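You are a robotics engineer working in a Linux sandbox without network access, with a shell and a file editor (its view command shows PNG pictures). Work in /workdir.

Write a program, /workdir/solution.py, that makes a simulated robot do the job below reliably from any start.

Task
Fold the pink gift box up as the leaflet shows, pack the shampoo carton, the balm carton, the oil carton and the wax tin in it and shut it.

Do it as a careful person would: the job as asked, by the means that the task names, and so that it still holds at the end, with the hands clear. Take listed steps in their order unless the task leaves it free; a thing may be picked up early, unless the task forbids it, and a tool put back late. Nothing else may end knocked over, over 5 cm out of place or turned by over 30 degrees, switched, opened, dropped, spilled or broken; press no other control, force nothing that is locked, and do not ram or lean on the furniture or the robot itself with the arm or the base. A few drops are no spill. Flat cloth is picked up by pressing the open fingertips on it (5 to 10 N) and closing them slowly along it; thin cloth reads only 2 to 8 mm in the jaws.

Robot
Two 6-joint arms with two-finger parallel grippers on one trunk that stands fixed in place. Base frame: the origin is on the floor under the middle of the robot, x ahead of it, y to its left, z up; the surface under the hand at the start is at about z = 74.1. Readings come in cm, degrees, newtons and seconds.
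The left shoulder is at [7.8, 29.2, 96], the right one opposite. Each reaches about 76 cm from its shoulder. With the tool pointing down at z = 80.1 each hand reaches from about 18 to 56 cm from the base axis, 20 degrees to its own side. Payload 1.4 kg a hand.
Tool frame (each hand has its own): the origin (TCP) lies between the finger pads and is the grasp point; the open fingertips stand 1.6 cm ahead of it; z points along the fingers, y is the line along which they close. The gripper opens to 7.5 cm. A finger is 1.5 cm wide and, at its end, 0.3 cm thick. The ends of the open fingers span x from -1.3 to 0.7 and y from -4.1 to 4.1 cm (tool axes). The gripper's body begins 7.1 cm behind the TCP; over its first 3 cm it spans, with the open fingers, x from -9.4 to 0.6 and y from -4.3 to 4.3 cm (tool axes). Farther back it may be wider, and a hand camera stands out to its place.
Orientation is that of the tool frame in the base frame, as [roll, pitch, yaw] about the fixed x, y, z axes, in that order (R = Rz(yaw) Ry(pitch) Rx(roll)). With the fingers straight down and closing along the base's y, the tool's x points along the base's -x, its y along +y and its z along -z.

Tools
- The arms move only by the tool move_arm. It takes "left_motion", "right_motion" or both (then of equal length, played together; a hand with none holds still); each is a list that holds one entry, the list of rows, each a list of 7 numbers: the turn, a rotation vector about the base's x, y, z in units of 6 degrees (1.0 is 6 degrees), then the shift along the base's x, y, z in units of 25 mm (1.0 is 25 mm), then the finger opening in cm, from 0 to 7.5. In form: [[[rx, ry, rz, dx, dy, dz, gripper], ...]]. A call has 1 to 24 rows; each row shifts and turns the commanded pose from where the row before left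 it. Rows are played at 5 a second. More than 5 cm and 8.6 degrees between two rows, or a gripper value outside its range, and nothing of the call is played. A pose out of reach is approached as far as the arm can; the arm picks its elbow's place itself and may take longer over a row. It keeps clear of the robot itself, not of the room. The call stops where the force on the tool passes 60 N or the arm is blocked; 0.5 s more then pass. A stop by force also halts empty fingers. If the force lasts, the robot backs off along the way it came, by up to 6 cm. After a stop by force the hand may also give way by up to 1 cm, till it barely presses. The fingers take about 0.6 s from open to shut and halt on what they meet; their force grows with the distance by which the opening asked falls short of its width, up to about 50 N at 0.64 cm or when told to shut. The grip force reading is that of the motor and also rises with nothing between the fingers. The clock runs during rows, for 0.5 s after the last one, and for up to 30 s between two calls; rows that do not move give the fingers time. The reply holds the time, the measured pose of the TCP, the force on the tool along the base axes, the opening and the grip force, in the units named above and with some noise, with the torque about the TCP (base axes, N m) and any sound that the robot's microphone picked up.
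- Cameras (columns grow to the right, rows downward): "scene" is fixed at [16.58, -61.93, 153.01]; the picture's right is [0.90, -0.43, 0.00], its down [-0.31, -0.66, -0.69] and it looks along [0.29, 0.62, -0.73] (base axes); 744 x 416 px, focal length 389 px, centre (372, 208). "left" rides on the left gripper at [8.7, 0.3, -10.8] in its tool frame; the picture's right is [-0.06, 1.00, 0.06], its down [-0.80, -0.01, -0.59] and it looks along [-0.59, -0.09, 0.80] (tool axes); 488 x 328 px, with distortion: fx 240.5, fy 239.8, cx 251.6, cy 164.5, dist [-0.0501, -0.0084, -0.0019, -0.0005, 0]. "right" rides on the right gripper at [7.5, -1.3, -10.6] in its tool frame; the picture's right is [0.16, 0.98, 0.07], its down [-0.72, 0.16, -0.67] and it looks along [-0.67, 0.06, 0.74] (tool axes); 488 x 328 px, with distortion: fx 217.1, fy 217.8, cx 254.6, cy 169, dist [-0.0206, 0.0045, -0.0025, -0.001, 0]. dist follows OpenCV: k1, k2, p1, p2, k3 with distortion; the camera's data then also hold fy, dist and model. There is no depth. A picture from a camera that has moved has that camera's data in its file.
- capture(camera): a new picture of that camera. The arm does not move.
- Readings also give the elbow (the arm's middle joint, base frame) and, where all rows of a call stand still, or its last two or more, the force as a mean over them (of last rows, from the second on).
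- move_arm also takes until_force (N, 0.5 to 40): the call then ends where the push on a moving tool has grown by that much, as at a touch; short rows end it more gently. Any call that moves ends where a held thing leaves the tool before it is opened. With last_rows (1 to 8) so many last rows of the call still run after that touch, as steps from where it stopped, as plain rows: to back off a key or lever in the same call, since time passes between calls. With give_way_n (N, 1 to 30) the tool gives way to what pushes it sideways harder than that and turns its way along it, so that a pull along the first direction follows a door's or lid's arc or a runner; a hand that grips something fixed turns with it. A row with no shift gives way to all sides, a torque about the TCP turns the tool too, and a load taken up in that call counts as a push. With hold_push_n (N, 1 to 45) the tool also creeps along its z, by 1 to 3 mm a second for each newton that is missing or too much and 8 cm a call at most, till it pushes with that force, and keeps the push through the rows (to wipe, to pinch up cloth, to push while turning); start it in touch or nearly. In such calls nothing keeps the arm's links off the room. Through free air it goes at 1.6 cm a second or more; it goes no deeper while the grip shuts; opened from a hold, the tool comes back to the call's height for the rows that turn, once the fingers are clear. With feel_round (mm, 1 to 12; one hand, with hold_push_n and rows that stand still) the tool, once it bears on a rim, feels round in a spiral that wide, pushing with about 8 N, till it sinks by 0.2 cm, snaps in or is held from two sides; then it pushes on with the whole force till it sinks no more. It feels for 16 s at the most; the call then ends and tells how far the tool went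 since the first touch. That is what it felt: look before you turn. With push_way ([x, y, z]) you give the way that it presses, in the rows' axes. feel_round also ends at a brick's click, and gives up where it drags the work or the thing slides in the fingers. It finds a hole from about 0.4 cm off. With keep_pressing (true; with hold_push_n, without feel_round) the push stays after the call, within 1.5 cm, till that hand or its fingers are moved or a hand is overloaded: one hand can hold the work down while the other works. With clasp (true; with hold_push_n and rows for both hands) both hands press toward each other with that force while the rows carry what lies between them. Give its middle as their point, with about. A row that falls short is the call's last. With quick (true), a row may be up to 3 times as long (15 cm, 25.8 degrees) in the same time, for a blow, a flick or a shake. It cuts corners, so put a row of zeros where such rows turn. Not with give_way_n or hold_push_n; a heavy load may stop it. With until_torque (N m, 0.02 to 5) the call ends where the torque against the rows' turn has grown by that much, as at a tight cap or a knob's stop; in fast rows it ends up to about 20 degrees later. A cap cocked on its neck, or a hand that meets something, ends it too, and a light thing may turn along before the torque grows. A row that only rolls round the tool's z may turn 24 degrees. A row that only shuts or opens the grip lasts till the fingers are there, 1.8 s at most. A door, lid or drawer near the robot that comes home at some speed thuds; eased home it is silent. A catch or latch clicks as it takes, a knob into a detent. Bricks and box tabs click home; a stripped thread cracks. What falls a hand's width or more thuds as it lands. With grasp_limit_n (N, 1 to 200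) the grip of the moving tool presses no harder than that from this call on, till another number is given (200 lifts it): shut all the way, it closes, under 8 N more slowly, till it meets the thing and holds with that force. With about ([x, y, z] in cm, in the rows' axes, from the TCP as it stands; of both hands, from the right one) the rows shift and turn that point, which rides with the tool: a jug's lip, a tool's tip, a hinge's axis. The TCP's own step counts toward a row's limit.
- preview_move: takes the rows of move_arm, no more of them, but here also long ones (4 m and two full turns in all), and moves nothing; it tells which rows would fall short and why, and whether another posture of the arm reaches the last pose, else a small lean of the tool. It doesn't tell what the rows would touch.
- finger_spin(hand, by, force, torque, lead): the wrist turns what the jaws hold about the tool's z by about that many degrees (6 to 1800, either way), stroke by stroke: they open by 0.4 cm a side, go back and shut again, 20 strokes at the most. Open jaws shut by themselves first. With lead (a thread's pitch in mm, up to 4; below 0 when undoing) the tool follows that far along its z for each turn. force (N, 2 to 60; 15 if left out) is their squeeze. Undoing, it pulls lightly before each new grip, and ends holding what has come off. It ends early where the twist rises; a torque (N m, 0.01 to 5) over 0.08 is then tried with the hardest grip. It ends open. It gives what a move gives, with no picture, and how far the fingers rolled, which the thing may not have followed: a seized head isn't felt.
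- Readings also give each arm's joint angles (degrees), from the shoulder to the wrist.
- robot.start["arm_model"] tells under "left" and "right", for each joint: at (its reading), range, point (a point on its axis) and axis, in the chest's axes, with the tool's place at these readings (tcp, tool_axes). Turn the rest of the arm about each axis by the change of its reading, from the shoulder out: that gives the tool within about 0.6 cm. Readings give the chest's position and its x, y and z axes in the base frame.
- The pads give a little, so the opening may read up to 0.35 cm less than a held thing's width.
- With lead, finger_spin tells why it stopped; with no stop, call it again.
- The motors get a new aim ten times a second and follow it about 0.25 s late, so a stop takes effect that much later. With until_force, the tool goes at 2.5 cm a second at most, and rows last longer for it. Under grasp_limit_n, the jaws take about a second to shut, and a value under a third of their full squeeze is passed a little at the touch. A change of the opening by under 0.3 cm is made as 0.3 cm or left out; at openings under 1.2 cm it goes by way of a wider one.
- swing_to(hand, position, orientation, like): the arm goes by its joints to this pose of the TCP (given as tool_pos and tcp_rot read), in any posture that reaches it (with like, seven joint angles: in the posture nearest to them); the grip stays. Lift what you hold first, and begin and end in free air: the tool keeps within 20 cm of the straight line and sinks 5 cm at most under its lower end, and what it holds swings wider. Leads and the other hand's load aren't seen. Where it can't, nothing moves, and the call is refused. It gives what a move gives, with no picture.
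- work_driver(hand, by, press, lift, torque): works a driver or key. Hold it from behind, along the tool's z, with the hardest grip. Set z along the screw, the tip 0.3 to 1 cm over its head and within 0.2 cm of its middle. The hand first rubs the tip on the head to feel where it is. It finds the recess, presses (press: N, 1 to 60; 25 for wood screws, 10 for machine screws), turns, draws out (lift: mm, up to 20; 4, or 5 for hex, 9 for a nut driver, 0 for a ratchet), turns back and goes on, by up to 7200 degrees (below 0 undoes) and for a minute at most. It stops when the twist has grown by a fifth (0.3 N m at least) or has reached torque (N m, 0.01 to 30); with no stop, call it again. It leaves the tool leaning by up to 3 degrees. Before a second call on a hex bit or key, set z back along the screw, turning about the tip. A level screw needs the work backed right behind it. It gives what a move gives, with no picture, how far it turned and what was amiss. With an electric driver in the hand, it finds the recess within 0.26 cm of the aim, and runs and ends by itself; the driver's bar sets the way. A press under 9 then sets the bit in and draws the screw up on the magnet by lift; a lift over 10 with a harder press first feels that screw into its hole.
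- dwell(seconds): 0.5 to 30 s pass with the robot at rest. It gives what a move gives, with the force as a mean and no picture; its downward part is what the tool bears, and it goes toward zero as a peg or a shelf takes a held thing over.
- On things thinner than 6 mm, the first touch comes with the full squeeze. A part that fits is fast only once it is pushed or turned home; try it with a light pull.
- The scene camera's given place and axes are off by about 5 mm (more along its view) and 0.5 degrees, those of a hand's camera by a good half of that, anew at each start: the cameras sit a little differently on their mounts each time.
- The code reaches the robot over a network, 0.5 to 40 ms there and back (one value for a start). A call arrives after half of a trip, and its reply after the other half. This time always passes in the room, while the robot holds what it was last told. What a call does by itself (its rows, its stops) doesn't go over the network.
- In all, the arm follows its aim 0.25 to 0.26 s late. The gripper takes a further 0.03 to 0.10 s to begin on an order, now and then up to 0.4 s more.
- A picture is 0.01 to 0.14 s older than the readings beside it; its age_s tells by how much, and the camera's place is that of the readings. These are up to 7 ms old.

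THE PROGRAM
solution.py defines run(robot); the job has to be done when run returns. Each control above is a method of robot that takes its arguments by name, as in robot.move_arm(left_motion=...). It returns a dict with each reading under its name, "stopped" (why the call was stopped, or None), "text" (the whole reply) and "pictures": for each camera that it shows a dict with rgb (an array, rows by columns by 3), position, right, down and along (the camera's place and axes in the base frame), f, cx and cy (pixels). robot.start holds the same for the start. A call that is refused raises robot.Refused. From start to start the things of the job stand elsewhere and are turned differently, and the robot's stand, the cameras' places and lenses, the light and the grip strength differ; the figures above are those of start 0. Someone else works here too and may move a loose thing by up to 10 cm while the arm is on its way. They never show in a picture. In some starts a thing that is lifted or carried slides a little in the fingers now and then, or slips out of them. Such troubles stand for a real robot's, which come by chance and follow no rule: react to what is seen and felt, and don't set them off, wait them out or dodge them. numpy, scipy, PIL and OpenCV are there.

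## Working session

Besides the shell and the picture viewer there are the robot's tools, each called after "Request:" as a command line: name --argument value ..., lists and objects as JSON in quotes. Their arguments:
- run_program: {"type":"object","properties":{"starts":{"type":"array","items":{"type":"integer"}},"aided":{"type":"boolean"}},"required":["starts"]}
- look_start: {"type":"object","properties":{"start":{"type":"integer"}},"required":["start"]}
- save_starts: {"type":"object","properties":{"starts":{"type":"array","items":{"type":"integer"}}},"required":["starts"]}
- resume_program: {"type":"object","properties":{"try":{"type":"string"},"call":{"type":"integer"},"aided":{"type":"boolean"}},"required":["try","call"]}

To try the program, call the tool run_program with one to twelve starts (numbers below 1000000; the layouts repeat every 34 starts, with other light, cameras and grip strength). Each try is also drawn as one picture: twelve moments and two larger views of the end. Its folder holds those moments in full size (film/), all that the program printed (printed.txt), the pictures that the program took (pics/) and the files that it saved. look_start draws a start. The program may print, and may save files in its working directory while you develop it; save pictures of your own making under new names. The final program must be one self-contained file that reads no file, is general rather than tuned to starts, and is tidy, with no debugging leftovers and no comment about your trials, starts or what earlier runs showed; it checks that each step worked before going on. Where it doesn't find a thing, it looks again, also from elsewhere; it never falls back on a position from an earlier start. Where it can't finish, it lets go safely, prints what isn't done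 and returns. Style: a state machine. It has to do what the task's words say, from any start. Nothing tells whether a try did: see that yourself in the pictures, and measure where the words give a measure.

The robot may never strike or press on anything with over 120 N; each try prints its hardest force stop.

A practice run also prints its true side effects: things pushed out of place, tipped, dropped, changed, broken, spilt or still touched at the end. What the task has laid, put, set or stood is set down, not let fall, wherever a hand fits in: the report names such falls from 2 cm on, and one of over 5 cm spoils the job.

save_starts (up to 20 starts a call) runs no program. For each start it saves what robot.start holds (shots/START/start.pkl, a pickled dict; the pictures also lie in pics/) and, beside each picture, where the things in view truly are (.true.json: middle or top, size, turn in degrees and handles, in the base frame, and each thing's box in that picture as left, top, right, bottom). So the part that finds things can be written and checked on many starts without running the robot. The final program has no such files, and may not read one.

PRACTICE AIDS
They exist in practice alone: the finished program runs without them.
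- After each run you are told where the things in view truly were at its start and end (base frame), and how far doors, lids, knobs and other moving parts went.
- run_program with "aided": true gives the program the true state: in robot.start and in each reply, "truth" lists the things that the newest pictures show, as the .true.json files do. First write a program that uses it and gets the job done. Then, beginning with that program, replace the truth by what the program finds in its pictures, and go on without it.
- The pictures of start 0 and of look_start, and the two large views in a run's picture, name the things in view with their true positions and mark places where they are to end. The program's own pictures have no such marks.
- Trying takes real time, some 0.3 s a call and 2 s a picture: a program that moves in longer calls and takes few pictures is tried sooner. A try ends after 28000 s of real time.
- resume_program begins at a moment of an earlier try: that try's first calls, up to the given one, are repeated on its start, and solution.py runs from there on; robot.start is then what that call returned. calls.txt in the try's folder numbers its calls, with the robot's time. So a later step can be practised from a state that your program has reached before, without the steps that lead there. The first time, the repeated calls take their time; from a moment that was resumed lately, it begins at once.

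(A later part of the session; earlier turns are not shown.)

```bash
cd /workdir && sed -n 1,330p src/g_fold.py
```

```text
# ---------------------------------------------------------------- folding

OUTER, INNER = 1, -1


def fingertip(lean, across):
    """The lowest point of a fingertip when the hand leans so far toward its camera."""
    return np.array([0.475 * np.sign(lean) - 0.075, across, 1.6])


class Stance(namedtuple("Stance", "world hand crease along turn lean")):
    """A hand that closes across a crease. Places are given as x (out from the crease) and z (over the table)."""

    def frame(self):
        return self.world.box() @ crease_frame(self.crease)

    def point(self, finger, grip):
        return fingertip(self.lean, -np.sign(self.turn) * finger * grip / 2)

    def step(self, x, z, tilt, grip, finger=OUTER, force=(0, 0)):
        """A positive tilt raises the outer finger."""
        F, point = self.frame(), self.point(finger, grip)
        R = F[:3, :3] @ rot(EY, -tilt) @ rot(EZ, self.turn) @ DOWN @ rot(EY, -self.lean)
        return Step(tool_at(R, apply(F, (x, self.along, z)), point), grip, F[:3, :3] @ (force[0], 0, force[1]), point)

    def where(self, arm, finger=OUTER):
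        return apply(inv(self.frame()) @ arm.place(), self.point(finger, arm.width))[::2]

    def as_aimed(self, arm):
        """This stance, at that place along the crease where the arm aims now."""
        return self._replace(along=apply(inv(self.frame()) @ arm.aimed(), self.point(0, 0))[1])

    def polar(self, panel, y):
        """How far from the crease, and at which angle, this place on a panel's middle line now is."""
        x, _, z = apply(inv(self.frame()) @ self.world.poses()[panel], (0, y, MID))
        return np.hypot(x, z - MID), heading((x, z - MID))

    def astride(self, z, grip):
        """The fingertips at this height on either side of the standing wall."""
        return self.step(-0.35 if self.crease == "front" else 4 * cos(self.world.angle(self.crease)), z, 0, grip, 0)

    def pinch(self, x, tilt, width, press, squeeze=0.0):
        """The inner finger presses on the card at x, and the jaws are told to shut to less than this width."""
        return self.step(x, BOARD, tilt, width, INNER, (0, -press))._replace(grip=width - squeeze)

    def pry(self, x, tilt, width, press):
        """A pinch that also draws inward, about as hard as the card bears without sliding on the table."""
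        return self.step(x, BOARD, tilt, width, INNER, (-0.1 * press, -press))

    def bend(self, x, radius, angle, press):
        """A pinch whose outer fingertip is behind a flap at this angle, so far from its crease."""
        across = behind(radius, angle) - (x, BOARD)
        step = self.step(x, BOARD, heading(across), norm(across), INNER, (-np.interp(angle, (115, 150), (0, 0.3 * press)), -press))
        return step._replace(point=self.point(np.interp(angle, (110, 160), (-1, 0)), step.grip))

    def scoop(self, length, angle, push=0.0, overlap=1.8):
        """The slanted outer finger under the edge of a flap at this angle, and later behind it."""
        steep = max(angle, 65)
        x, z = behind(length, angle) - overlap * ray(steep)
        inward = -np.interp(steep - angle, (0, 25), (0, push))
        return self.step(x, max(z, 0.1), -25, 3.0, force=(inward * cos(angle), inward * sin(angle)))

    def heave(self, length, angle, push=0.0):
        """The slanted, shut fingers under the lid or the back wall, and 2 cm past this place on it."""
        tilt = np.interp(angle, (5, 20, 48, 76), (-40, -62, -62, -40))
        steep = max(angle, 106 + tilt)
        x, z = behind(length, angle) - 2 * ray(steep)
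        return self.step(x, max(z, 0.3), tilt, 0.2, INNER, (-push * sin(angle), push * cos(angle)))

    def lower(self, angle, push=0.0, brace=0.0):
        """The inner finger on the lid, at this angle to the upright back wall; the outer one closes in behind the wall."""
        place = behind(5.6, 90 + angle) + (0, WALL)
        across = (np.interp(angle, (40, 64), (2.5, MID)), 3.8) - place
        return self.step(*place, max(heading(across), -40), min(norm(across), WIDE), INNER,
                         (-brace - push * cos(angle), -push * sin(angle)))

    def tuck(self, lid, flap, push=0.0, down=0.0):
        """From the front, the shut fingertips on the face of the lid's flap, when lid and flap are at these angles."""
        T = self.world.poses(changes={"back": 88, "lid": lid + 2, "flap": flap})["flap"]
        x, _, z = apply(inv(self.frame()) @ T, PANELS["flap"].crease + (0, 2.8, -0.3))
        return self.step(x, z, -40, 0.2, INNER, (-push, -push * cos(lid) - down))

    def stop(self, x, z, down=0.0):
        """The shut fingertips before the front wall, slanted out of the lid's way."""
        return self.step(x, z, -32, 0.2, INNER, (0, -down))

    def flush(self, rise, down=0.0):
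        """The outer fingertip over the rim, and the inner one over the shut lid."""
        return self.step(-0.4, TOP + rise, 0, 1.8, OUTER, (0, -down))

    def clamp(self, wall, tilt, grip, radius=WALL - 0.25, down=0.0):
        """The jaws over the inner wall and the rim, with their tips on the front wall when that is at this angle."""
        return self.step(*(radius * ray(wall) + (0, MID)), tilt, grip, 0, (0, -down))

    def sweep(self, wall, over, push=0.0, outside=0.0):
        """The inner fingertip low on the inner wall, at this angle to the front wall at that; the outer one trails."""
        x, z = WALL * ray(wall) + 0.66 * ray(wall + 62) + behind(1.0, wall + over)
        return self.step(x + outside, max(z, 4.3), -42, 4.6, INNER, (-push, 0))

    def prop(self, wall):
        """The outer fingertip behind the front wall at this angle, and the inner one on the inner wall."""
        return self.step(*behind(3.1, wall), -42, 4.0)

    def roll(self, over, down):
        """The outer fingertip on the upright front wall, and the inner one on the inner wall at this angle to it."""
        outer = np.array([MID, np.interp(over, (90, 150), (2.7, 2.0))])
        across = outer - (-0.5, WALL + 0.3) - behind(3.3, 88 + over)
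        return self.step(*outer, min(heading(across), 0), norm(across), OUTER, (-4, -down))

    def sleeve(self, z, grip, down=0.0, tilt=0):
        """The jaws over the upright front wall, down to this height. A tilt draws the inner wall downward."""
        slant = (WALL - z) * sin(0.7 * tilt)
        return self.step(MID + slant, z, tilt, max(grip, 1 + slant), OUTER, (0, -down))._replace(grip=grip)


def behind(radius, angle):
    """The place on the outer face of a flap at this angle, so far from its crease."""
    return np.array([radius * cos(angle) + MID * sin(angle), MID + radius * sin(angle) - MID * cos(angle)])


class Astride(namedtuple("Astride", "world hand ear turn skew lean")):
    """A hand astride a side wall at an ear. Places are given from the ear's crease: inward, and along the wall."""

    def step(self, finger, inward, along, z, grip, tilt=0, force=(0, 0)):
        """That finger's leading corner at this place; a tilt lowers the outer finger."""
        box, signs = self.world.box(), -np.sign(PANELS[self.ear].crease) * (1, 1, 0)
        R = rot(EY, -signs[0] * tilt) @ rot(EZ, self.turn + self.skew) @ DOWN @ rot(EY, -self.lean)
        point = fingertip(0.5 - self.fin_leads(), -finger * np.sign(R[0, 1]) * signs[0] * grip / 2)
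        place = signs * (inward - HALF_X, along - 7.82, 0) + z * EZ
        return Step(box @ tool_at(R, place, point), grip, box[:3, :3] @ (signs * (*force, 0)), point)

    def fin_leads(self):
        return int(self.turn * PANELS[self.ear].crease[1] < 0)

    def poke(self, angle, push=0.0):
        """The outer fingertip low behind the ear, where it does not tip the side wall."""
        inward, along = 4.4 * sin(angle), -4.4 * cos(angle)
        return self.step(OUTER, inward, along, 1.3, np.clip(2.8 - inward, 3.5, WIDE), 18,
                         (push * cos(angle), push * sin(angle)))

    def swing(self, angle, push=0.0, outside=1.6):
        """The inner finger behind the ear's top edge, and the other one so far outside the wall."""
        lead = 2.5 * np.tan(RAD * (42 - self.lean if self.fin_leads() else self.lean))
        inward, along = 3.5 * sin(angle) - MID * cos(angle), -3.5 * cos(angle) - MID * sin(angle)
        return self.step(INNER, inward, along - lead, 2.2, inward + outside, 0, (push * cos(angle), push * sin(angle)))


class Hold(namedtuple("Hold", "world hand place turn lean grip")):
    """Fingertips that press the box to the table."""

    def step(self, force=(0, 0, 0)):
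        box, point = self.world.box(), fingertip(self.lean, 0)
        R = box[:3, :3] @ rot(EZ, self.turn) @ DOWN @ rot(EY, -self.lean)
        return Step(tool_at(R, apply(box, self.place), point), self.grip, force, point)


def flap_length(name):
    outline = PANELS[name].outline
    return apply(inv(crease_frame(name)), np.column_stack([outline, np.zeros(len(outline))]))[:, 0].max()


class Folder(Packer):
    """The ways of bending the card."""

    slips = 0   # how often a flat flap's edge has slipped off the finger

    def stances(self, crease, alongs, leans=(-12, -3, 4, 12, 19, 26)):
        for hand, along, turn, lean in itertools.product(HANDS, alongs, (90, -90), leans):
            yield 0.02 * abs(lean - 4) + 0.06 * abs(along - alongs[0]), Stance(self.world, hand, crease, along, turn, lean)

    def holds(self, places, blocks=(), z=BOARD, grip=6.0, leans=(-20, 3, 20, 35), force=22):
        """Ranked ways of pressing on the box at these places, of which the first is liked best."""
        options = []
        for hand, place, turn, lean in itertools.product(HANDS, places, range(0, 360, 30), leans):
            hold = Hold(self.world, hand, (*place, z), turn, lean, grip)
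            options.append((0.05 * norm(np.subtract(place, places[0])) + 0.012 * abs(lean), hand,
                            [hold.step(-force * EZ), hold.step().raised(7.5 - z)], hold))
        return self.rank(options, self.standing() + list(blocks))

    def rim_holds(self, xs, force):
        """Ranked ways of pressing on the rolled front wall, with the fingertips lying across it."""
        holds = self.holds([(x, -7.75) for x in xs], z=TOP, grip=0.3, leans=(0,), force=force)
        return [option for option in holds if abs(sin(option[4].turn)) > 0.4]

    def press(self, hold, force):
        arm = self.arms[hold.hand]
        arm.settle(hold.step().raised(1))
        if arm.miss(hold.step())[2] > 1.8:
            raise Setback("something is in the way of the holding hand")
        arm.go(hold.step(), hold.step(-force * EZ))
        self.world.loosen_box(0.3, 1)

    def release(self, hold):
        arm = self.arms[hold.hand]
        arm.relax()
        self.lift(hold.hand)
        self.world.loosen_box(0.8, 2)

    def take_hold(self, hold, hand, step, force):
        """One hand holds the box down, and the other waits over its first step."""
        self.travel(**{hold.hand: self.over(hold.step()), hand: self.over(step)})
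        self.look_again()
        self.press(hold, force)

    def look_again(self, cameras=CAMERAS):
        """A look that also makes sure that the box still is where the step was planned for."""
        before = self.world.x[:2].copy()
        self.look(cameras)
        if self.world.match < 0.6:
            self.inspect(cameras)
        if norm(self.world.x[:2] - before) > 2.5:
            raise Setback("the box has been moved")

    def track(self, place):
        """The panels' poses as the box goes straight to this place (x, y, yaw), with the lid laid flat."""
        track = []
        for between in np.linspace(self.world.x[World.PLACE], place, 6):
            with self.world.box_at(between):
                track.append(self.world.poses(changes={name: 0 for name in NAMES if "back" in lineage(name)}))
        return track

    def pushed(self, track):
        """Each good that lies in the box's track, with the place to which the box would push it."""
        for good in list(self.world.goods.values()):
            gaps = [min(block_distance(good.dots() - 2 * EZ, *block).min() for block in panel_blocks(poses)) for poses in track]
            met = np.less(gaps, min(gaps[0] - 0.2, 1.0))
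            if met.any():
                yield good, apply(track[-1]["floor"] @ inv(track[met.argmax() - 1]["floor"]), good.place())

    def toll(self, place):
        """What speaks against bringing the box to this place: goods in the way, or the leaflet."""
        track = self.track(place)
        gaps = [min(self.off_leaflet(corners_of(block)).min() for block in panel_blocks(poses)) for poses in track]
        if min(gaps) < min(gaps[0] - 0.2, 1.0):
            return np.inf
        return sum(2 + 0.5 * norm(end - good.place()) for good, end in self.pushed(track))

    def put_aside(self, good, track):
        """Moves a good out of the box's track, if a hand can take it; tells whether it did."""
        ease, grasp = self.best(self.grasps(good, 1.6))
        if ease > -6:
            self.pick(good, grasp)
            self.set_down(self.arms[grasp.hand], [block for poses in track[1::2] for block in panel_blocks(poses)])
        return ease > -6

    def move_box(self, place):
        """Brings the box to this place, after putting aside the goods that it would cover, or push far or toward the edge."""
        track = self.track(place)
        met = list(self.pushed(track))
        for good, end in met:
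            if self.world.angle("back") > 5 or self.inland(end) < 7 or norm(end - good.place()) > 7:
                self.put_aside(good, track)
        (self.drag if self.handles() else self.slide)(place)
        if met:
            self.seek_goods([good.name for good, _ in met])

    def clear_for(self, plan, enough):
        """Puts aside a good that hinders the plan, if that would be good enough with none about; tells whether it did."""
        world = self.world
        with world.without(KINDS):
            free = plan()[0]
        for name, good in list(world.goods.items()) if free > enough else ():
            with world.without(set(KINDS) - {name}):
                hinders = plan()[0] < free - 1.5
            if hinders and self.put_aside(good, []):
                self.seek_goods([name])
                return True
        return False

    def berths(self, least):
        """Places between the arms, so far behind the table's edge at least, to which the box could be brought."""
        world, berths = self.world, []
        square = world.x[3] + wrap(heading(world.table[:, 0]) - world.x[3], 180)
        yaws = square + np.arange(-28, 29, 14) if self.handles() else [world.x[3]]
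        for depth, aside, yaw in itertools.product(np.arange(least, 22, 3), range(-16, 17, 8), yaws):
            x = (world.table[:3, 3] @ world.table[:3, 0] + depth - aside * world.table[1, 0]) / world.table[0, 0]
            if 33 < x and (x < 41 or depth < 17):
                berths.append(np.array([x, aside, yaw]))
        return sorted(berths, key=lambda place: norm((place - world.x[World.PLACE]) * (1, 1, 0.3)))

    def better_berth(self, plan, best, least, fair):
        """A place for the box at which the plan beats this score, or None."""
        berth = None
        for place in self.berths(least):
            toll, met = self.toll(place), [good.name for good, _ in self.pushed(self.track(place))]
            if toll < -best:
                with self.world.box_at(place), self.world.without(met):
                    best, berth = max((best, berth), (plan()[0] - toll, place), key=lambda pair: pair[0])
            if berth is not None and best > fair + 0.5:
                break
        return berth

    def arrange(self, plan, least=7.0, fair=-3.0):
        """The best plan, after moving goods or the box if the plan is less than fair as they stand."""
        for moves_left in range(5, -1, -1):
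            found, brink = plan(), 5 * max(least - 1.5 - self.inland(self.world.x[:3]), 0)
            if found[0] - brink >= fair or not moves_left:
                break
            if not self.clear_for(plan, max(fair + brink - 2, found[0] + 1.5)):
                berth = self.better_berth(plan, found[0] - brink + 1, least, fair)
                if berth is None:
                    break
                self.move_box(berth)
        if found[1] is None:
            raise Setback("the hands have no room for the next step")
        return found[1:]

    def slide(self, place):
        """Presses lightly on the flat blank and slides it to this place (x, y, yaw)."""
        world, options = self.world, []
        for _, cost, hand, _, hold in self.holds([(x, y) for x in (0, -4, 4, -7, 7) for y in (6, 0)], grip=2.0, force=8):
            with world.box_at(place):
                room = self.room(hand, [hold.step(-11 * EZ), hold.step().raised(7)], (), self.standing())[0]
            if room > -1:
                options.append((cost - self.comfort(room), hand, [hold.step(), hold.step().raised(7)], hold))
        hold = self.best(self.rank(options, self.loose(), self.standing()))[1]
        if hold is None:
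            return self.slide(self.halfway(place))
        self.alone(hold.hand, hold.step())
        self.look_again([hold.hand, "scene"])
        self.press(hold, 8)
        pull = 2.5 * unit(np.append(place[:2] - world.x[:2], 0))
        world.x[:2] = place[:2]
        self.arms[hold.hand].go(hold.step(pull - 8 * EZ), speed=0.7, rest=1)
        world.loosen_box(1, 8)
        self.release(hold)
        self.look()
```

```bash
cd /workdir && sed -n 331,610p src/g_fold.py
```

```text
    def halfway(self, place):
        here = self.world.x[World.PLACE]
        if norm(place - here) < 6:
            raise Setback("no hand can move the box")
        return (here + place) / 2

    def handles(self):
        """The walls that stand, and by which the box can be drawn."""
        return [name for name in (*SIDES, "front") if abs(self.world.angle(name) - 90) < 16]

    def drag(self, place):
        """Takes the box by a wall and draws it to this place (x, y, yaw)."""
        world, here, options = self.world, self.world.x[World.PLACE], []
        for cost, s in itertools.chain(*[self.stances(name, (0, -4, 4)) for name in self.handles()]):
            with world.box_at(place):
                room = self.room(s.hand, [s.astride(7, 3.5), s.astride(2.8, 3.5)], (), self.standing())[0]
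            if room > -1:
                options.append((cost - self.comfort(room), s.hand, [s.astride(7, 3.5), s.astride(2.8, 3.5)], s))
        stance = self.best(self.rank(options, self.loose(), self.standing()))[1]
        if stance is None:
            return self.drag(self.halfway(place))
        arm = self.arms[stance.hand]
        self.alone(stance.hand, stance.astride(7, 3.5))
        self.look_again([stance.hand, "scene"])
        arm.settle(stance.astride(5.8, 3.5))
        arm.go(stance.astride(2.8, 3.5), stance.astride(2.8, 0), speed=0.6, rest=2, grasp_limit_n=35)
        grasp, path = inv(arm.place()) @ world.box(), []
        for between in np.linspace(world.x[World.PLACE], place, 5):
            with world.box_at(between):
                path.append(stance.astride(3.0, 0))
        arm.go(*path, speed=0.7, rest=1)
        box = arm.place() @ grasp
        world.x[World.PLACE] = *box[:2, 3], here[2] + wrap(heading(box[:, 0]) - here[2])
        world.loosen_box(1, 5)
        arm.relax()
        arm.go(arm.here()._replace(grip=3.5), grasp_limit_n=200)
        self.lift(stance.hand)
        self.look()

    def straddle(self, stance, x, press):
        """Presses the inner finger on the card at x, and tells at which tilt the outer one just leaves the table."""
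        arm, lowest = self.arms[stance.hand], np.inf
        arm.glide(stance.step(x, 2.5, -5, WIDE, INNER))
        self.look([stance.hand])
        arm.settle(stance.step(x, 1.2, -5, WIDE, INNER))
        arm.go(stance.pinch(x, -5, WIDE, 0), stance.pinch(x, -5, WIDE, 5), speed=0.3)
        for tilt in range(-5, 4):
            arm.go(stance.pry(x, tilt, WIDE, press))
            lowest = min(lowest, stance.where(arm)[1])
            if stance.where(arm)[1] > lowest + 0.15:
                break
        return tilt - (stance.where(arm)[1] - lowest) / WIDE / RAD - 0.5

    def crack(self, stance, length, top):
        """Lifts a flat flap by its edge till its crease gives. The inner finger keeps sliding, so the pinch stays tight."""
        arm, press = self.arms[stance.hand], min(35 + 3 * self.slips, 42)
        x = length - 7.1 + 0.3 * (self.slips % 3)
        level = self.straddle(stance, x, press)
        arm.go(stance.pry(x, level, WIDE, press))
        for grip in (6.8, 6.45, 6.1, 5.75):
            arm.go(stance.pry(x, level, grip, press), rest=1)
            if arm.squeeze > 0.2 * press:
                break
        edge = stance.where(arm)[0]
        for tilt in np.linspace(level + 2.5, top, 10):
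            grip = max(grip - 0.31 * (tilt > level + 4), length + 0.2, 4.6)
            reach = edge - length + np.sqrt(length ** 2 - (grip * sin(tilt - level)) ** 2)
            arm.go(stance.pry(reach - grip * cos(tilt), tilt, grip, np.interp(tilt, (18, 33), (press, 0.8 * press))), speed=0.5)
        arm.go(stance.pry(stance.where(arm, INNER)[0], top, grip + 1, 0.8 * press))
        self.let_go(stance, stance.where(arm, INNER)[0], top)

    def let_go(self, stance, x, tilt):
        self.arms[stance.hand].glide(stance.pinch(x, tilt, WIDE, 0), stance.step(x + 0.3, 2.5, 26, WIDE, INNER),
                                     speed=1.5, grasp_limit_n=200)
        self.world.loosen_box(0.5, 2)

    def gauge(self, stance, step=None):
        """Looks from here and from over the inner side of the crease, or the step, since one view can't tell a flap's angle."""
        arm, first = self.arms[stance.hand], self.picture(stance.hand)
        arm.glide(step or stance.step(max(stance.where(arm, INNER)[0], -3), 3, 0, WIDE, INNER))
        self.inspect([stance.hand, "scene"], [first])
        if self.world.match < 0.35:
            raise Setback("the box does not look as it should")

    def ratchet(self, stance, length, top, press=24):
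        """Takes a flap whose edge is off the table as far over as one pinch can."""
        arm, start = self.arms[stance.hand], self.world.angle(stance.crease)
        edge = behind(length, start)
        x = max(max(edge[0], 0.3) + 0.5 - WIDE, -length - 0.8)
        level = np.interp(edge[1], (1, 2, 4), (-4, -1, 5))
        radius = min(length - 1.2, 0.15 - 0.5 * x)

        def on_edge(angle, tilt):
            return (behind(length, angle) - (x, BOARD)) @ (cos(tilt), sin(tilt))

        arm.settle(stance.step(x, 1.1, level, WIDE, INNER))
        arm.go(stance.pinch(x, level, WIDE, 0), stance.pinch(x, level, WIDE, press))
        if start < 70:
            arm.go(stance.pinch(x, level, 6.9, press, 0.8), rest=2, grasp_limit_n=0.45 * press)
            for tilt in (14, 28):
                width = arm.width - 0.6
                arm.go(stance.pinch(x, tilt, width, press, min(1.2, width - on_edge(110, 28))), speed=0.5)
            while on_edge(105, 28) < arm.width < width - 0.5:
                width = arm.width - 0.5
                arm.go(stance.pinch(x, 28, width, press, 0.8), speed=0.5, rest=1)
        if start >= 70 or arm.width < on_edge(100, 28):
            path = [stance.bend(x, radius, angle, press) for angle in np.linspace(100, top if radius > 1.9 else 120, 6)]
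            arm.go(*path, speed=0.5, rest=1, grasp_limit_n=0.7 * press)
            arm.go(*path[::-1], speed=0.5)
        arm.go(stance.pinch(x, 20, WIDE, press), speed=0.5, grasp_limit_n=200)
        self.let_go(stance, x, 20)

    def flap_options(self, name, alongs, length=None, whole=True):
        """Ranked stances for lifting a flap's edge and, if whole, for working it right over."""
        length, back = length or flap_length(name), self.world.angle("back")
        return self.rank([(cost + 2 * (not -5 < s.lean < 22), s.hand, [
            s.step(length - 7, 7, 0, WIDE, INNER), s.pinch(length - 7, -4.5, WIDE, 28), s.pinch(length - 6.5, 28, 6, 26)]
            + whole * [s.bend(-length - 0.8, 0.55 + length / 2, angle, 24) for angle in (126, 170)]
            + ([self.on_lid(s, back).raised(3)] if back > 5 else []), s)
            for cost, s in self.stances(name, alongs)], self.standing(but="back" if "lid" in lineage(name) else name))

    def with_lid(self, step, back):
        """A step over the flat lid, carried along to where the back wall is at this angle and the lid in proportion."""
        world = self.world
        place = apply(inv(world.box()) @ step.T, step.point)
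        lid = world.poses(changes={"back": back, "lid": world.angle("lid") * back / max(world.angle("back"), 1)})["lid"]
        return step._replace(T=tool_at(step.T[:3, :3], apply(lid, place), step.point))

    def on_lid(self, stance, back):
        """The inner finger over its place on the lid, when the back wall is at this angle."""
        return self.with_lid(stance.step(flap_length(stance.crease) - 7, 2.5, -4.4, WIDE, INNER), back).raised(back / 12)

    def lid_stroke(self, stance):
        """The shut fingertips' way from before the raised lid to where it lies on the table."""
        return [self.with_lid(stance.step(-4.5, BOARD + 6 * share ** 2, 0, 0.2), share * self.world.angle("back"))
                for share in np.linspace(1, 0, 6)]

    def bear_down(self, stance):
        """Brings the springy lid down near the table with the inner finger."""
        world = self.world
        self.arms[stance.hand].glide(*[self.on_lid(stance, back) for back in np.linspace(world.angle("back"), 0, 4)], speed=1.2)
        for name in ("back", "lid"):
            world.expect(name, min(world.angle(name), 6), 4)

    def ear_stance(self, name):
        end = np.sign(PANELS[name].crease[1])
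        places = [(x, -end * y) for x in (0, -4, 4) for y in (3, 10.5, 16)]

        def plan():
            options = []
            for hand, turn, skew, lean in itertools.product(HANDS, (90, -90), (0, -12, 12), (16, 26, 36)):
                s = Astride(self.world, hand, name, turn, skew, lean)
                steps = [s.poke(-45).raised(6), s.poke(-45), s.poke(100, 2), s.swing(30), s.swing(90, 2), s.swing(180)]
                options.append((0.1 * abs(skew) + 0.04 * (36 - lean), hand, steps, s))
            return self.choose(self.rank(options, self.loose(), self.standing()), self.holds(places))

        return self.arrange(plan)

    def poke_ear(self, stance):
        arm, start = self.arms[stance.hand], min(self.world.angle(stance.ear) - 24, -42)
        arm.glide(stance.poke(start).raised(5))
        self.look([stance.hand])
        arm.settle(stance.poke(start))
        arm.go(*[stance.poke(angle, 2) for angle in np.linspace(start + 20, 80, 6)], speed=0.6)
        arm.go(*[stance.poke(angle) for angle in (50, 20)])

    def turn_ear(self, stance, top):
        """Swings an ear in, and pinches it toward its side wall up to the top angle."""
        arm, start = self.arms[stance.hand], self.world.angle(stance.ear) - 25
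        arm.glide(stance.swing(start).raised(4))
        self.look([stance.hand])
        arm.settle(stance.swing(start))
        arm.go(*[stance.swing(angle, 1.5) for angle in np.linspace(start, 110, 5)], stance.swing(130, 1.5, 0.5), speed=0.6)
        arm.go(stance.swing(145, 0, 0.1), stance.swing(top, 0, 0.1), speed=0.3, rest=2, grasp_limit_n=25)
        arm.go(stance.swing(135, 0, 0.1), *[stance.swing(angle) for angle in (110, 90, 70)], speed=0.6, grasp_limit_n=200)

    def front_stance(self):
        def plan():
            works = self.rank([(cost, s.hand, [s.scoop(11, 0).raised(11), s.scoop(11, 0), s.scoop(9.7, 95), s.clamp(20, -35, 0, down=15),
                                               s.clamp(0, 26, 0, down=18), s.sweep(20, 55, 0, 2), s.prop(90), s.sleeve(1, 1, 14),
                                               s.sleeve(10, 3)], s)
                               for cost, s in self.stances("front", (0, -2, 2))], self.loose(), self.standing("front"))
            return self.choose(works, self.holds([(x, y) for x in (0, -3, 3) for y in (3.5, 5)]))

        return self.arrange(plan, 7, -7.5)

    def scoop_front(self, stance):
        """Gets a finger under the lifted front edge, and raises the three front panels by it."""
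        arm, length = self.arms[stance.hand], stance.polar("inner", -17.9)[0]
        arm.settle(stance.scoop(11.2, 0).raised(0.5))
        arm.go(stance.step(10.6, 0, -25, 3, force=(0, -2)))
        arm.follow([stance.scoop(length, angle, 4) for angle in range(6, 99)], 1, 8, 1.3)

    def curl_front(self, stance):
        """Clamps the inner wall and the rim and turns them together, since a stiff rim would keep the tabs from going home."""
        arm, radius = self.arms[stance.hand], WALL
        arm.go(stance.scoop(9.7, 70), stance.clamp(52, -35, 3.5, 7.5), stance.clamp(45, -35, 3, radius), speed=0.8)
        for grip in (2.5, 1.5):
            radius += WALL - 0.25 - norm(stance.where(arm, 0) - (0, MID))
            arm.go(stance.clamp(45, -35, grip, radius), speed=0.4, rest=1)
        arm.go(stance.clamp(45, -35, 0, radius), speed=0.3, rest=3, grasp_limit_n=35)
        if not 0.13 < arm.width < 0.9:
            raise Setback("the front wall did not come up")
        arm.follow([stance.clamp(wall, -35, 0) for wall in range(45, 2, -1)], 4, 18)
        arm.go(*[stance.clamp(0, tilt, 0, down=18) for tilt in (-20, 0, 26)], speed=0.5, rest=1)
        arm.go(stance.clamp(25, 22, 0), stance.clamp(55, 22, 0), speed=0.6)
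        arm.go(stance.clamp(38, 5, 3.5), stance.step(3.2, 10.5, 0, 3.5, 0), grasp_limit_n=200)

    def roll_front(self, stance):
        """Pushes the front wall upright by the inner wall, and rolls that over the ears and down."""
        arm, wall, over = self.arms[stance.hand], min(self.world.angle("front"), 55), min(self.front_roll(), 95)
        arm.glide(self.over(stance.sweep(wall, over, outside=2.2)))
        arm.settle(stance.sweep(wall, over, outside=2.2))
        arm.go(stance.sweep(wall, over), *[stance.sweep(angle, over + 8, 3) for angle in np.linspace(wall + 8, 70, 4)], speed=0.6)
        arm.follow([stance.prop(angle) for angle in range(42, 92)], 3, 8)
        for over, down in ((95, 2), (115, 5), (135, 8), (152, 8)):
            arm.go(stance.roll(over, down), speed=0.3, rest=1, grasp_limit_n=20)

    def front_roll(self):
        return self.world.angle("rim") + self.world.angle("inner")

    def seat_front(self, stance):
        """Pinches the rolled wall shut. The tabs drag on the floor, less with each pinch, and then drop into the slots."""
        arm = self.arms[stance.hand]
        for squeeze in (30, 45, 50, 50, 50):
            arm.go(stance.sleeve(0.9, 3.0, 2), speed=0.4, rest=1)
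            if stance.where(arm)[1] > 3.4:
                break
            arm.go(stance.sleeve(1.1, 0), speed=0.25, rest=4, grasp_limit_n=squeeze)
            if arm.width < 0.98 or self.tabs_clicked():
                break
        shut = 0.5 < arm.width < 1.3 and stance.where(arm)[1] < 3.4
        for tilt in (0, 7, 14, 20):
            if shut and not self.tabs_clicked():
                arm.go(stance.sleeve(1.1, 0.3 * (tilt == 0), 5, tilt), speed=0.3, rest=2, grasp_limit_n=22)
        arm.go(stance.sleeve(1.1, max(arm.width, 2.5), 2), speed=0.2, rest=1)
        arm.relax()
        arm.go(stance.step(0.75, max(stance.where(arm)[1], 1.8), 0, 6.8), speed=0.5, grasp_limit_n=200)
        if not shut:
            raise Setback("the front wall did not roll over")

    def press_tabs(self, x, most):
        """Presses on the rolled wall from above, ever harder, till the tabs click."""
        hold, = self.arrange(lambda: self.best(self.rim_holds([x], 28)))
        arm = self.arms[hold.hand]
        self.alone(hold.hand, hold.step())
        self.look([hold.hand])
        self.press(hold, 10)
        for force in range(14, most + 1, 4):
            _, across, above = arm.miss(hold.step()) @ self.world.box()[:3, :3]
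            if not self.tabs_clicked() and above > -0.7 and abs(across) < 0.55:
                arm.go(hold.step(-force * EZ), speed=0.3, rest=2)
        self.release(hold)
        self.inspect()

    def tabs_clicked(self):
        return sum(arm.clicks for arm in self.arms.values()) >= 2

    def lid_options(self, length, last):
        return self.rank([(cost + 0.3 * abs(s.along), s.hand, [
            s.heave(length + 3, 0).raised(7), *[s.heave(length, angle) for angle in (0, 20, 48)], s.heave(8.8, 30), s.heave(8.8, 102),
            *[s.lower(angle, angle / 9) for angle in (30, 66, 90) if angle <= last]], s)
            for cost, s in self.stances("back", (0, -2, 2), (-12, 4, 20, 35))], self.loose(), self.standing("back"))

    def raise_lid(self, stance, panel, y):
        """Lifts the lid by its far end, slides in under it, and pushes it close to its hinge till the back wall stands."""
        arm, (length, start) = self.arms[stance.hand], stance.polar(panel, y)
        outside = stance.heave(max(length, stance.polar("flap", 32)[0]) + 3.3, min(start, 40) - 3)
        arm.glide(self.over(outside))
        arm.settle(outside.raised(0.5))
        arm.go(outside._replace(force=-2 * EZ), speed=0.3)
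        clear = arm.miss(outside)[2] + 0.25   # slanted fingertips would jam on the table
        if clear > 1.5:
            raise Setback("something is in the way behind the lid")
        arm.go(outside.raised(clear), *[stance.heave(length - 0.6, angle).raised(clear)
                                        for angle in np.linspace(min(start, 40) + 1, 48, 10)], speed=0.7)
        arm.go(stance.heave(14, 40), stance.heave(8.8, 30), speed=0.8)
        arm.go(*[stance.heave(8.8, angle, 2.5) for angle in np.linspace(40, 102, 7)], speed=0.5, rest=1)
        self.world.loosen_box(0.6, 2)
        self.look(doubts={"back": (12, 92), "lid": (8, 64)})
```

```bash
cd /workdir && cat src/h_job.py src/i_run.py
```

```text
# ---------------------------------------------------------------- the job

FRONT_RANGES = {"front": (0, 96), "rim&inner": (0, 92)}
LID_RANGES = {"back": (0, 92), "lid": (0, 96)}
TUCKS = (("flap", 102, 45), ("wing+", 178, 89), ("wing-", 178, 89))   # how far each is bent over, and is to stay


class Job(Folder):
    """The steps of the job. Each looks what is left to do, does it and checks it, or raises a Setback."""

    def survey(self):
        """Finds the blank, the table's edge and the goods, and measures the arms' errors against the blank."""
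        world = self.world
        views = [self.picture(camera) for camera in CAMERAS]
        if world.find_box(views, np.arange(-180, 180, 4)) < 0.45 or world.observe(views, {}) < 0.6:
            self.park()
            raise Setback("the blank is not in view")
        for hand, (turn, height) in itertools.product(HANDS, ((-40, 13), (20, 9), (-90, 9))):
            place = (np.clip(world.x[0] - 7, 33, 38), 9 * SIDE[hand], world.x[2] + height)
            self.alone(hand, Step(tool_at(rot(EZ, turn * SIDE[hand]) @ DOWN, place), 3.0))
            views.append(self.picture(hand))
            world.sight_fingers(views[-1], self.arms[hand].width)
            world.observe(views[-1:], {})
        self.park()
        world.find_table(views + self.look())
        self.seek_goods(KINDS, views)

    def crease(self, name, stance, top, goal):
        """Works a flap over in pinches, each up to the top angle, till it stays at the goal."""
        self.doubts, place = {name: (0, min(goal + 36, 102))}, self.world.x[:2].copy()
        for _ in range(14):
            before = self.world.angle(name)
            if name in SIDES and before > 50:
                self.doubts = {name: (32, 96), f"front ear{name[-1]}&back ear{name[-1]}": (-52, 0)}
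            if before >= goal:
                return
            if norm(self.world.x[:2] - place) > 3.5:
                raise Setback("the box has crept away")
            if before < 7:
                self.crack(stance, flap_length(name), 26 if name in SIDES else 31)
            else:
                self.ratchet(stance, flap_length(name), top)
            self.gauge(stance)
            self.slips += self.world.angle(name) < 4
            if goal - 6 < self.world.angle(name) < before + 1.5 and before > 30:
                return
        raise Setback(f"the {name.strip('+-')} does not stay up")

    def fold_sides(self):
        """Folds up the sides, first the one that the hands can best get at."""
        for _ in range(4):
            names = [name for name in SIDES if self.world.angle(name) < 74]
            if not names:
                return
            stance, = self.arrange(lambda: max((self.best(self.flap_options(name, (0, -3, 3, -6, 6))) for name in names),
                                               key=lambda plan: plan[0]), 7, -2)
            self.alone(stance.hand, stance.step(flap_length(stance.crease) - 7, 0, 0, WIDE, INNER))
            self.look_again()
            self.crease(stance.crease, stance, 172, 83)
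            self.lift(stance.hand)
        raise Setback("a side does not stay up")

    def fold_ears(self):
        for name in ("front ear+", "back ear+", "front ear-", "back ear-"):
            self.doubts = {name: (-60, 102)}
            for _ in range(4):
                if self.world.angle(name) >= 84:
                    break
                stance, hold = self.ear_stance(name)
                self.take_hold(hold, stance.hand, stance.poke(-42), 15)
                if self.world.angle(name) < 35:
                    self.poke_ear(stance)
                    self.lift(stance.hand)
                    self.inspect()
                if self.world.angle(name) > 15:
                    self.turn_ear(stance, 178)
                    self.lift(stance.hand)
                self.release(hold)
                self.inspect()
            if self.world.angle(name) < 78:
                raise Setback("an ear does not stay in")

    def fold_front(self):
        world, self.doubts = self.world, FRONT_RANGES
        if not self.tabs_clicked() and world.angle("front") < 80:
            if world.angle("front") + self.front_roll() < 18:
                stance, = self.arrange(lambda: self.best(self.flap_options("rim", (0, -1.5, 1.5), 5.07, False)))
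                self.alone(stance.hand, stance.step(-2, 0, 0, WIDE, INNER))
                self.crack(stance, 5.07, 33)
                self.gauge(stance)
                self.slips += world.angle("front") + self.front_roll() < 4
                self.lift(stance.hand)
            stance, hold = self.front_stance()
            outside = stance.scoop(11, 0).raised(11)
            self.take_hold(hold, stance.hand, stance.step(2, 11, 0, 3), 26)
            self.gauge(stance, outside)
            if self.front_roll() < 42 or world.angle("front") < 8:
                self.scoop_front(stance)
                self.curl_front(stance)
                self.gauge(stance, outside)
            if self.front_roll() < 38 or world.angle("front") < 6:
                raise Setback("the front wall did not come up")
            self.roll_front(stance)
            self.seat_front(stance)
            self.lift(stance.hand)
            self.release(hold)
            self.inspect()
        for x, most in ((0, 22), (-4, 26), (4, 30)):
            if not self.tabs_clicked() and world.angle("front") >= 80:
                self.press_tabs(x, most)
        if not self.tabs_clicked():
            raise Setback("the tabs have not clicked home")
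        self.doubts = {}
        for name, angle in {"front": 89.5, "rim": 80, "inner": 99}.items():
            world.expect(name, angle)
        for name in (*SIDES, "front ear+", "front ear-"):
            world.expect(name, 89.3)

    def raise_back(self):
        world = self.world
        if world.angle("flap") < 18:
            stance, = self.arrange(lambda: self.best(self.flap_options("flap", (0, -3, 3), whole=False)))
            self.alone(stance.hand, stance.step(-3, 0, 0, WIDE, INNER))
            self.crease("flap", stance, 100, 18)
            self.lift(stance.hand)

        def plan():
            raised = panel_blocks(world.poses(changes={"back": 90, "lid": 30}))
            return self.choose(self.lid_options(23.6, 0), self.holds([(0, -3), (-3, -3), (3, -3)], raised[5:7], grip=3.0))

        stance, hold = self.arrange(plan, 7, -7.5)
        arm, self.doubts = self.arms[stance.hand], LID_RANGES
        self.take_hold(hold, stance.hand, stance.heave(26.6, 0), 14)
        self.raise_lid(stance, "flap", 32)
        stood = world.angle("back") > 70
        arm.go(stance.heave(8.8, 76), stance.heave(14, 56), stance.heave(22, 40), stance.heave(28, 25))
        self.inspect()
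        self.lift(stance.hand)
        self.release(hold)
        self.inspect()
        if not stood:
            raise Setback("the back wall did not come up")

    def fold_tucks(self):
        """The wings must stand by themselves to pass the sides. The flap is to keep its spring, which holds the lid."""
        world = self.world

        def holds():
            return self.rim_holds((0, -4, 4), 12) if world.packed else self.holds([(x, y) for x in (0, -3, 3) for y in (-3, 0)])

        if self.lid_angle() > 35:
            return
        if world.packed and world.angle("lid") > 30:
            self.lay_lid_back()
        for name, top, goal in TUCKS:
            if world.packed:
                self.doubts = {name: (0, 130)}
                self.overlook()
            if world.angle(name) < goal - 6:
                stance, hold = self.arrange(lambda: self.choose(self.flap_options(name, (0, -2, 2)), holds()))
                self.take_hold(hold, stance.hand, self.on_lid(stance, world.angle("back")), 12)
                self.bear_down(stance)
                self.crease(name, stance, top, goal)
                world.expect("back", 25, 5)
                self.lift(stance.hand)
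                self.release(hold)
                self.doubts = LID_RANGES
                self.inspect()

    def lay_lid_back(self):
        """Presses a lid that has sprung open back to the table, so that it stays low enough to be shut anew."""
        def plan():
            options = [(cost, s.hand, self.lid_stroke(s), s) for cost, s in self.stances("flap", (0, -2, 2))]
            return self.choose(self.rank(options, self.standing("back")), self.rim_holds((0, -4, 4), 12))

        stance, hold = self.arrange(plan, 7, -7.5)
        arm, self.doubts = self.arms[stance.hand], LID_RANGES
        self.take_hold(hold, stance.hand, self.lid_stroke(stance)[0], 12)
        stroke = self.lid_stroke(stance)
        arm.settle(stroke[0])
        arm.go(*stroke, stroke[-1]._replace(force=-12 * EZ), rest=2)
        arm.go(*stroke[::-1])
        self.lift(stance.hand)
        self.release(hold)
        self.inspect()

    def unpacked(self):
        return [name for name in KINDS if name not in self.world.packed]

    def pack(self):
        world = self.world
        for name in self.unpacked():
            for _ in range(3):
                self.seek_goods([name])
                if name not in world.goods:
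                    raise Setback(f"the {name} is not in view")
                good = world.goods[name]
                if self.best(self.grasps(good, 1.6))[0] > -4:
                    break
                self.draw_near(good)
            else:
                raise Setback(f"the {name} can't be taken")

            def plan():
                pairs = itertools.product(self.grasps(world.goods.get(name, good), 1.6), self.grasps(self.slot(good)[0], 0))
                return max(((self.comfort(a[0]) + self.comfort(b[0] + 1) - a[1], a[4], b[4]) for a, b in pairs
                            if (a[4].hand, a[4].lean) == (b[4].hand, b[4].lean) and b[0] > 0.1),
                           key=lambda pair: pair[0], default=(-np.inf, None, None))

            take, put = self.arrange(plan, 8)
            self.pick(world.goods.get(name, good), take)
            self.stow(put)

    def lid_angle(self):
        return self.world.angle("back") + self.world.angle("lid") - 90

    def shut(self):
        """One hand stops the box at its front while the other brings the lid down; then the first tucks the flap in."""
        world, self.doubts = self.world, LID_RANGES

        def plan():
            fronts = self.rank([(cost + 0.3 * abs(s.along), s.hand, [
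                s.stop(0.6, 0.2), s.stop(4, 10), s.step(-1.5, 7, -40, 0.2, INNER), s.flush(0, 12)], s)
                for cost, s in self.stances("front", (0, -2, 2), (-12, 4, 20, 35))], self.loose(), self.standing("back"))
            return self.choose(self.lid_options(20, 90), fronts)

        back, front = self.arrange(plan, 13.5, -7.5)
        self.travel(**{back.hand: self.over(back.heave(26, 0)), front.hand: front.stop(4, 8)})
        self.look_again()
        if self.lid_angle() < 73:
            self.swing_lid(back, front)
            aim = self.set_ajar(back, 66)
            self.tuck_flap(back.as_aimed(self.arms[back.hand]), front, aim)
        self.press_flush(self.arms[back.hand], front.as_aimed(self.arms[front.hand]))
        if not self.is_shut():
            raise Setback("the lid does not stay shut")

    def swing_lid(self, back, front):
        """Stands the back wall up and brings the lid over the box, which the other hand keeps from sliding."""
        pusher, tucker = self.arms[back.hand], self.arms[front.hand]
        tucker.settle(front.stop(1.5, 1))
        tucker.go(front.stop(0.6, 0.6), front.stop(0.6, 0.2, 6))
        self.raise_lid(back, "lid", 28.16)
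        if self.world.angle("back") < 75:
            raise Setback("the back wall did not come up")
        for name in ("back ear+", "back ear-"):
            self.world.expect(name, 91)
        pusher.go(back.heave(8.8, 80), back.heave(8.8, 56), back.heave(12.2, 56), speed=0.8)
        pusher.go(*[back.heave(12.2, angle, 1.5) for angle in (75, 92, 105)],
                  *[back.lower(angle, 2.2) for angle in (40, 48, 56, 66)], speed=0.5)
        tucker.relax()
        tucker.glide(front.stop(3.5, 2), front.stop(4, 9))

    def is_shut(self):
        return self.lid_angle() > 84

    def set_ajar(self, back, aim):
        """Lowers the lid till its flap hangs just over the rim, and tells at what angle the hand aims for that."""
        pusher = self.arms[back.hand]
        for _ in range(4):
            self.world.loosen_box(0.6, 2)
            self.look(doubts={"back": (88, 88), "lid": (30, 85)})
            if abs(self.lid_angle() - 66) < 3:
                break
            aim += np.clip(0.9 * (66 - self.lid_angle()), -8, 8)
            pusher.go(back.as_aimed(pusher).lower(aim, 2.2), speed=0.4)
        if abs(self.lid_angle() - 66) > 7:
            raise Setback("the lid does not come down")
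        return aim

    def tuck_flap(self, back, front, aim):
        """One hand braces the lid's hinge; the other bends the flap in and draws it down into the box."""
        world, pusher, tucker = self.world, self.arms[back.hand], self.arms[front.hand]
        tucker.settle(front.tuck(self.lid_angle(), world.angle("flap") - 10).raised(1.2))
        self.look([front.hand])
        lid, push = self.lid_angle(), 1.0
        tucker.settle(front.tuck(lid, world.angle("flap") - 15))
        for bends in ((*np.linspace(world.angle("flap"), 104, 5)[1:], 104), (104, 104)):
            for flap in bends:
                step = front.tuck(lid, flap, push)
                tucker.go(step, speed=0.4)
                push = np.clip(push + 3 * tucker.miss(step) @ front.frame()[:3, 0] + (flap < 100), 1, 11)
                pusher.go(back.lower(aim, 2.2, max(push - 2.5, 0)))
            world.loosen_box(0.4, 1)
            world.expect("lid", world.angle("lid"), 4)
            self.look(doubts={"flap": (40, 120)})
            back, front = back.as_aimed(pusher), front.as_aimed(tucker)
        if world.angle("flap") < 85:
            raise Setback("the flap does not bend in")
        for angle in np.linspace(lid, 78, 4)[1:]:
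            tucker.go(front.tuck(angle, 107, push, 1), speed=0.4)
            pusher.go(back.lower(aim + angle - lid, 2.2, max(push - 3, 0) * (angle < 78)), speed=0.3)
        if tucker.miss(front.tuck(78, 107))[2] > 0.9:   # the flap's edge stands on the rim
            tucker.go(front.tuck(72, 118, push + 1), front.tuck(78, 112, push + 1, 1), speed=0.3)
        tucker.go(front.tuck(75, 92), front.tuck(74, 50), speed=0.4)
        pusher.go(back.lower(max(aim, 66) + 19, 4), speed=0.3)

    def press_flush(self, pusher, front):
        """Presses the lid home with one finger, till the other one bears on the rim."""
        world, tucker = self.world, self.arms[front.hand]
        tucker.glide(front.stop(1.5, 11), front.flush(5.5))
        world.loosen_box(0.6, 2)
        world.expect("flap", 90)
        self.look(doubts={"lid": (70, 92)})
        tucker.settle(front.flush(1.5 + LID * cos(self.lid_angle())))
        tucker.go(front.flush(1), front.flush(0, 10), speed=0.4, rest=1)
        pusher.relax()
        pusher.glide(*[pusher.here()._replace(grip=WIDE).raised(rise) for rise in (0.4, 5)], speed=0.5)
        tucker.relax()
        self.lift(front.hand)
        world.loosen_box(0.6, 2)
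        self.inspect()

    def clear_up(self):
        self.park()
        self.look(doubts=LID_RANGES)

    def recover(self):
        """Lets go gently, clears the hands, and looks how things stand."""
        for arm in self.arms.values():
            arm.relax()
        for arm in self.arms.values():
            if arm.carried and arm.width > arm.carried.size[1] - 0.9:
                self.set_down(arm)
            arm.carried = None
            arm.go(arm.here()._replace(grip=min(arm.width + 3.5, WIDE)), speed=0.5, grasp_limit_n=200)
        for hand in sorted(HANDS, key=lambda hand: -self.arms[hand].place()[2, 3]):
            self.lift(hand)
            self.arms[hand].realign()
        self.park()
        for arm in self.arms.values():
            arm.realign()
        self.world.loosen_box(1.5, 4)
        self.look(doubts=LID_RANGES if self.world.angle("back") > 3 else self.doubts)
        if self.doubts:
            self.overlook()
        self.seek_goods(self.unpacked())


# ---------------------------------------------------------------- the state machine

class State(enum.Enum):
    """The states in their order: what each is for, its step, and how often that may be tried."""
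    SURVEY = ("find the blank", Job.survey, 3)
    SIDES = ("fold up the sides", Job.fold_sides, 10)
    EARS = ("turn in the ears", Job.fold_ears, 5)
    FRONT = ("roll the front wall over and click its tabs home", Job.fold_front, 6)
    BACK = ("fold up the back wall", Job.raise_back, 4)
    TUCKS = ("fold the wings and the flap", Job.fold_tucks, 5)
    PACK = ("pack the goods", Job.pack, 10)
    SHUT = ("shut the lid", Job.shut, 5)
    CLEAR = ("take the hands clear", Job.clear_up, 3)
    DONE = ("", None, 0)

    def __init__(self, purpose, step, tries):
        self.purpose, self.step, self.tries = purpose, step, tries

    def onward(self):
        """This state and those after it."""
        return list(State)[list(State).index(self):]


def attempt(job, step):
    """Takes a step, and tells whether it worked."""
    try:
        step(job)
        return True
    except (Setback, job.robot.Refused) as trouble:
        print("Setback:", trouble)
        return False


def work(job, state):
    failures = dict.fromkeys(State, 0)
    while state is not State.DONE and failures[state] < state.tries:
        if not attempt(job, state.step):
            failures[state] += 1
            any(attempt(job, Job.recover) for _ in range(3))
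            if state is State.SHUT and failures[state] < state.tries:
                state = State.TUCKS
        elif state is State.CLEAR and not job.is_shut():
            state = State.SHUT
            failures[state] += 1
        else:
            state = state.onward()[1]
    return state


def run(robot):
    left = work(Job(robot), State.SURVEY).onward()[:-1]
    print("Not done: " + "; ".join(state.purpose for state in left) if left else "The box is folded, packed and shut.")
```

```bash
cd /workdir && cat dev/x3.py; grep -n "def straddle" -A48 dev/old/src_089pre/g_fold.py | head -70; cat dev/x1.py; cat dev/cs.py; cat c.sh x.sh
```

```text
def one(self, s, length, press, mode, up=7):
    arm = self.arms[s.hand]; x = length - 7.15; out = []
    arm.glide(s.step(x, 2.5, -5, WIDE, INNER)); self.look([s.hand])
    arm.settle(s.step(x, 1.2, -5, WIDE, INNER))
    arm.go(*[s.pinch(x, -5, WIDE, f) for f in (0, 5)], speed=0.3)
    A = lambda: Dev.ang.get(s.crease, -1)
    if mode == "sweep":
        low = np.inf
        for t in np.arange(-5, 3, 1.0):
            arm.go(s.pry(x, t, WIDE, press))
            low = min(low, s.where(arm)[1]); rise = s.where(arm)[1] - low
            if rise > 0.15: break
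        t = t - rise / WIDE / RAD - 0.5
        arm.go(s.pry(x, t, WIDE, press))
        for g in (6.8, 6.45, 6.1):
            arm.go(s.pry(x, t, g, press), rest=1)
            if arm.squeeze > 0.2 * press: break
    else:
        t = -6; arm.go(s.pry(x, t, WIDE, press)); low = s.where(arm)[1]
        for g in np.arange(7.05, 5.6, -0.32):
            o = s.where(arm)[0]; b = Dev.box["centre"][0]
            arm.go(s.pry(x, t, g, press), rest=1)
            out.append("(%.2f z%.2f S%.0f)" % (s.where(arm)[0] - o, s.where(arm)[1] - low, arm.squeeze))
            if arm.squeeze > 0.15 * press and g < 6.8: break
            t += 0.6 * (s.where(arm)[0] > o - 0.12 and arm.squeeze < 0.15 * press)
    edge = s.where(arm)[0]; out.append("t%.1f z%.2f g%.1f/%.0f a%.1f:" % (t, s.where(arm)[1] - low, arm.width, arm.squeeze, A()))
    t0 = heading(s.where(arm) - s.where(arm, INNER)); z0 = s.where(arm)[1]
    arm.go(s.pry(x + 0.3, t + up / 2, g - 0.31, press), s.pry(x + 0.6, t + up, g - 0.62, press), speed=0.3); g -= 0.62
    for k in range(7):
        out.append("%.1f/%.0f/%.2f" % (A(), arm.squeeze, s.where(arm)[1] - low - length * sin(A())))
        if A() < 1: break
        arm.go(s.pry(x + 0.6, t + up, g, press), rest=2)
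    self.let_go(s, s.where(arm, INNER)[0], t + up)
    P("X", mode, s.lean, *out)
def crack(self, s, length, top):
    for lean, mode in ((s.lean, "sweep"), (s.lean, "bear"), (0.01, "bear"), (8, "bear"), (8, "sweep")):
        one(self, s._replace(lean=lean), length, 34, mode)
    raise Halt
Folder.crack = crack
def main(robot):
    Dev.cheat = False; Dev.verbose = 0; Dev.maxfails = 1; Dev.until = None
    work(restore(Job, robot) if CK else Job(robot), State[START])
def main(robot):
    Dev.cheat = False; Dev.verbose = 0; Dev.maxfails = 7; Dev.until = None
    work(restore(Job, robot) if CK else Job(robot), State[START])
import sys,re,glob
for run in sys.argv[1:]:
  for d in sorted(glob.glob(f'/workdir/runs/{run}*')):
    out=[];cur=None
    for l in open(d+'/full.txt'):
        w=l.split()
        if not w: continue
        if w[0] in('crack','ratchet','==','scoop_front','press','bear_down'):
            if cur: out.append(cur)
            cur=None
            if w[0]=='crack': cur=[{'rim':'(?:front|rim|inner)'}.get(w[2],w[2].replace('side','s').replace('wing','w')),0,w[1][0]+w[3]+','+w[5]]
        elif cur and w[0] in 'lr':
            for a in re.findall(' '+cur[0].replace('+','\\+')+r'=(\d+)',l): cur[1]=max(cur[1],int(a))
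    s='';last=None
    for n,a,st in out:
        n='fr' if '(' in n else n
        if (n,st)!=last: s+=f' {n}[{st}]:';k=0
        k+=1
        s+=(f'{a},' if k<9 else '.' if a<19 else str(a));last=(n,st)
    print(d.split('/')[-1],re.sub(r'\.{6,}',lambda m:'..x%d'%len(m[0]),s)[:330])
# c.sh RUN pattern nth : the log of that crack, from the press on
awk -v k=$3 -v p="$2" '$0 ~ " crack .*"p{n++} n==k' runs/$1/full.txt | awk '/look#/{l++} l==1' | awk '/ -[2-5][0-9]\] g/' | cut -c5-100 | tr -s ' ' | sed 's/\[ /[/g'; echo
for d in $(ls -d runs/${1:-$(ls runs | tail -1 | cut -c1-3)}*); do echo "# $d"; grep -E "^X|>>|SETBACK|Error|File" $d/out.txt | cut -c1-260 | sed 's/^X //'; done
```

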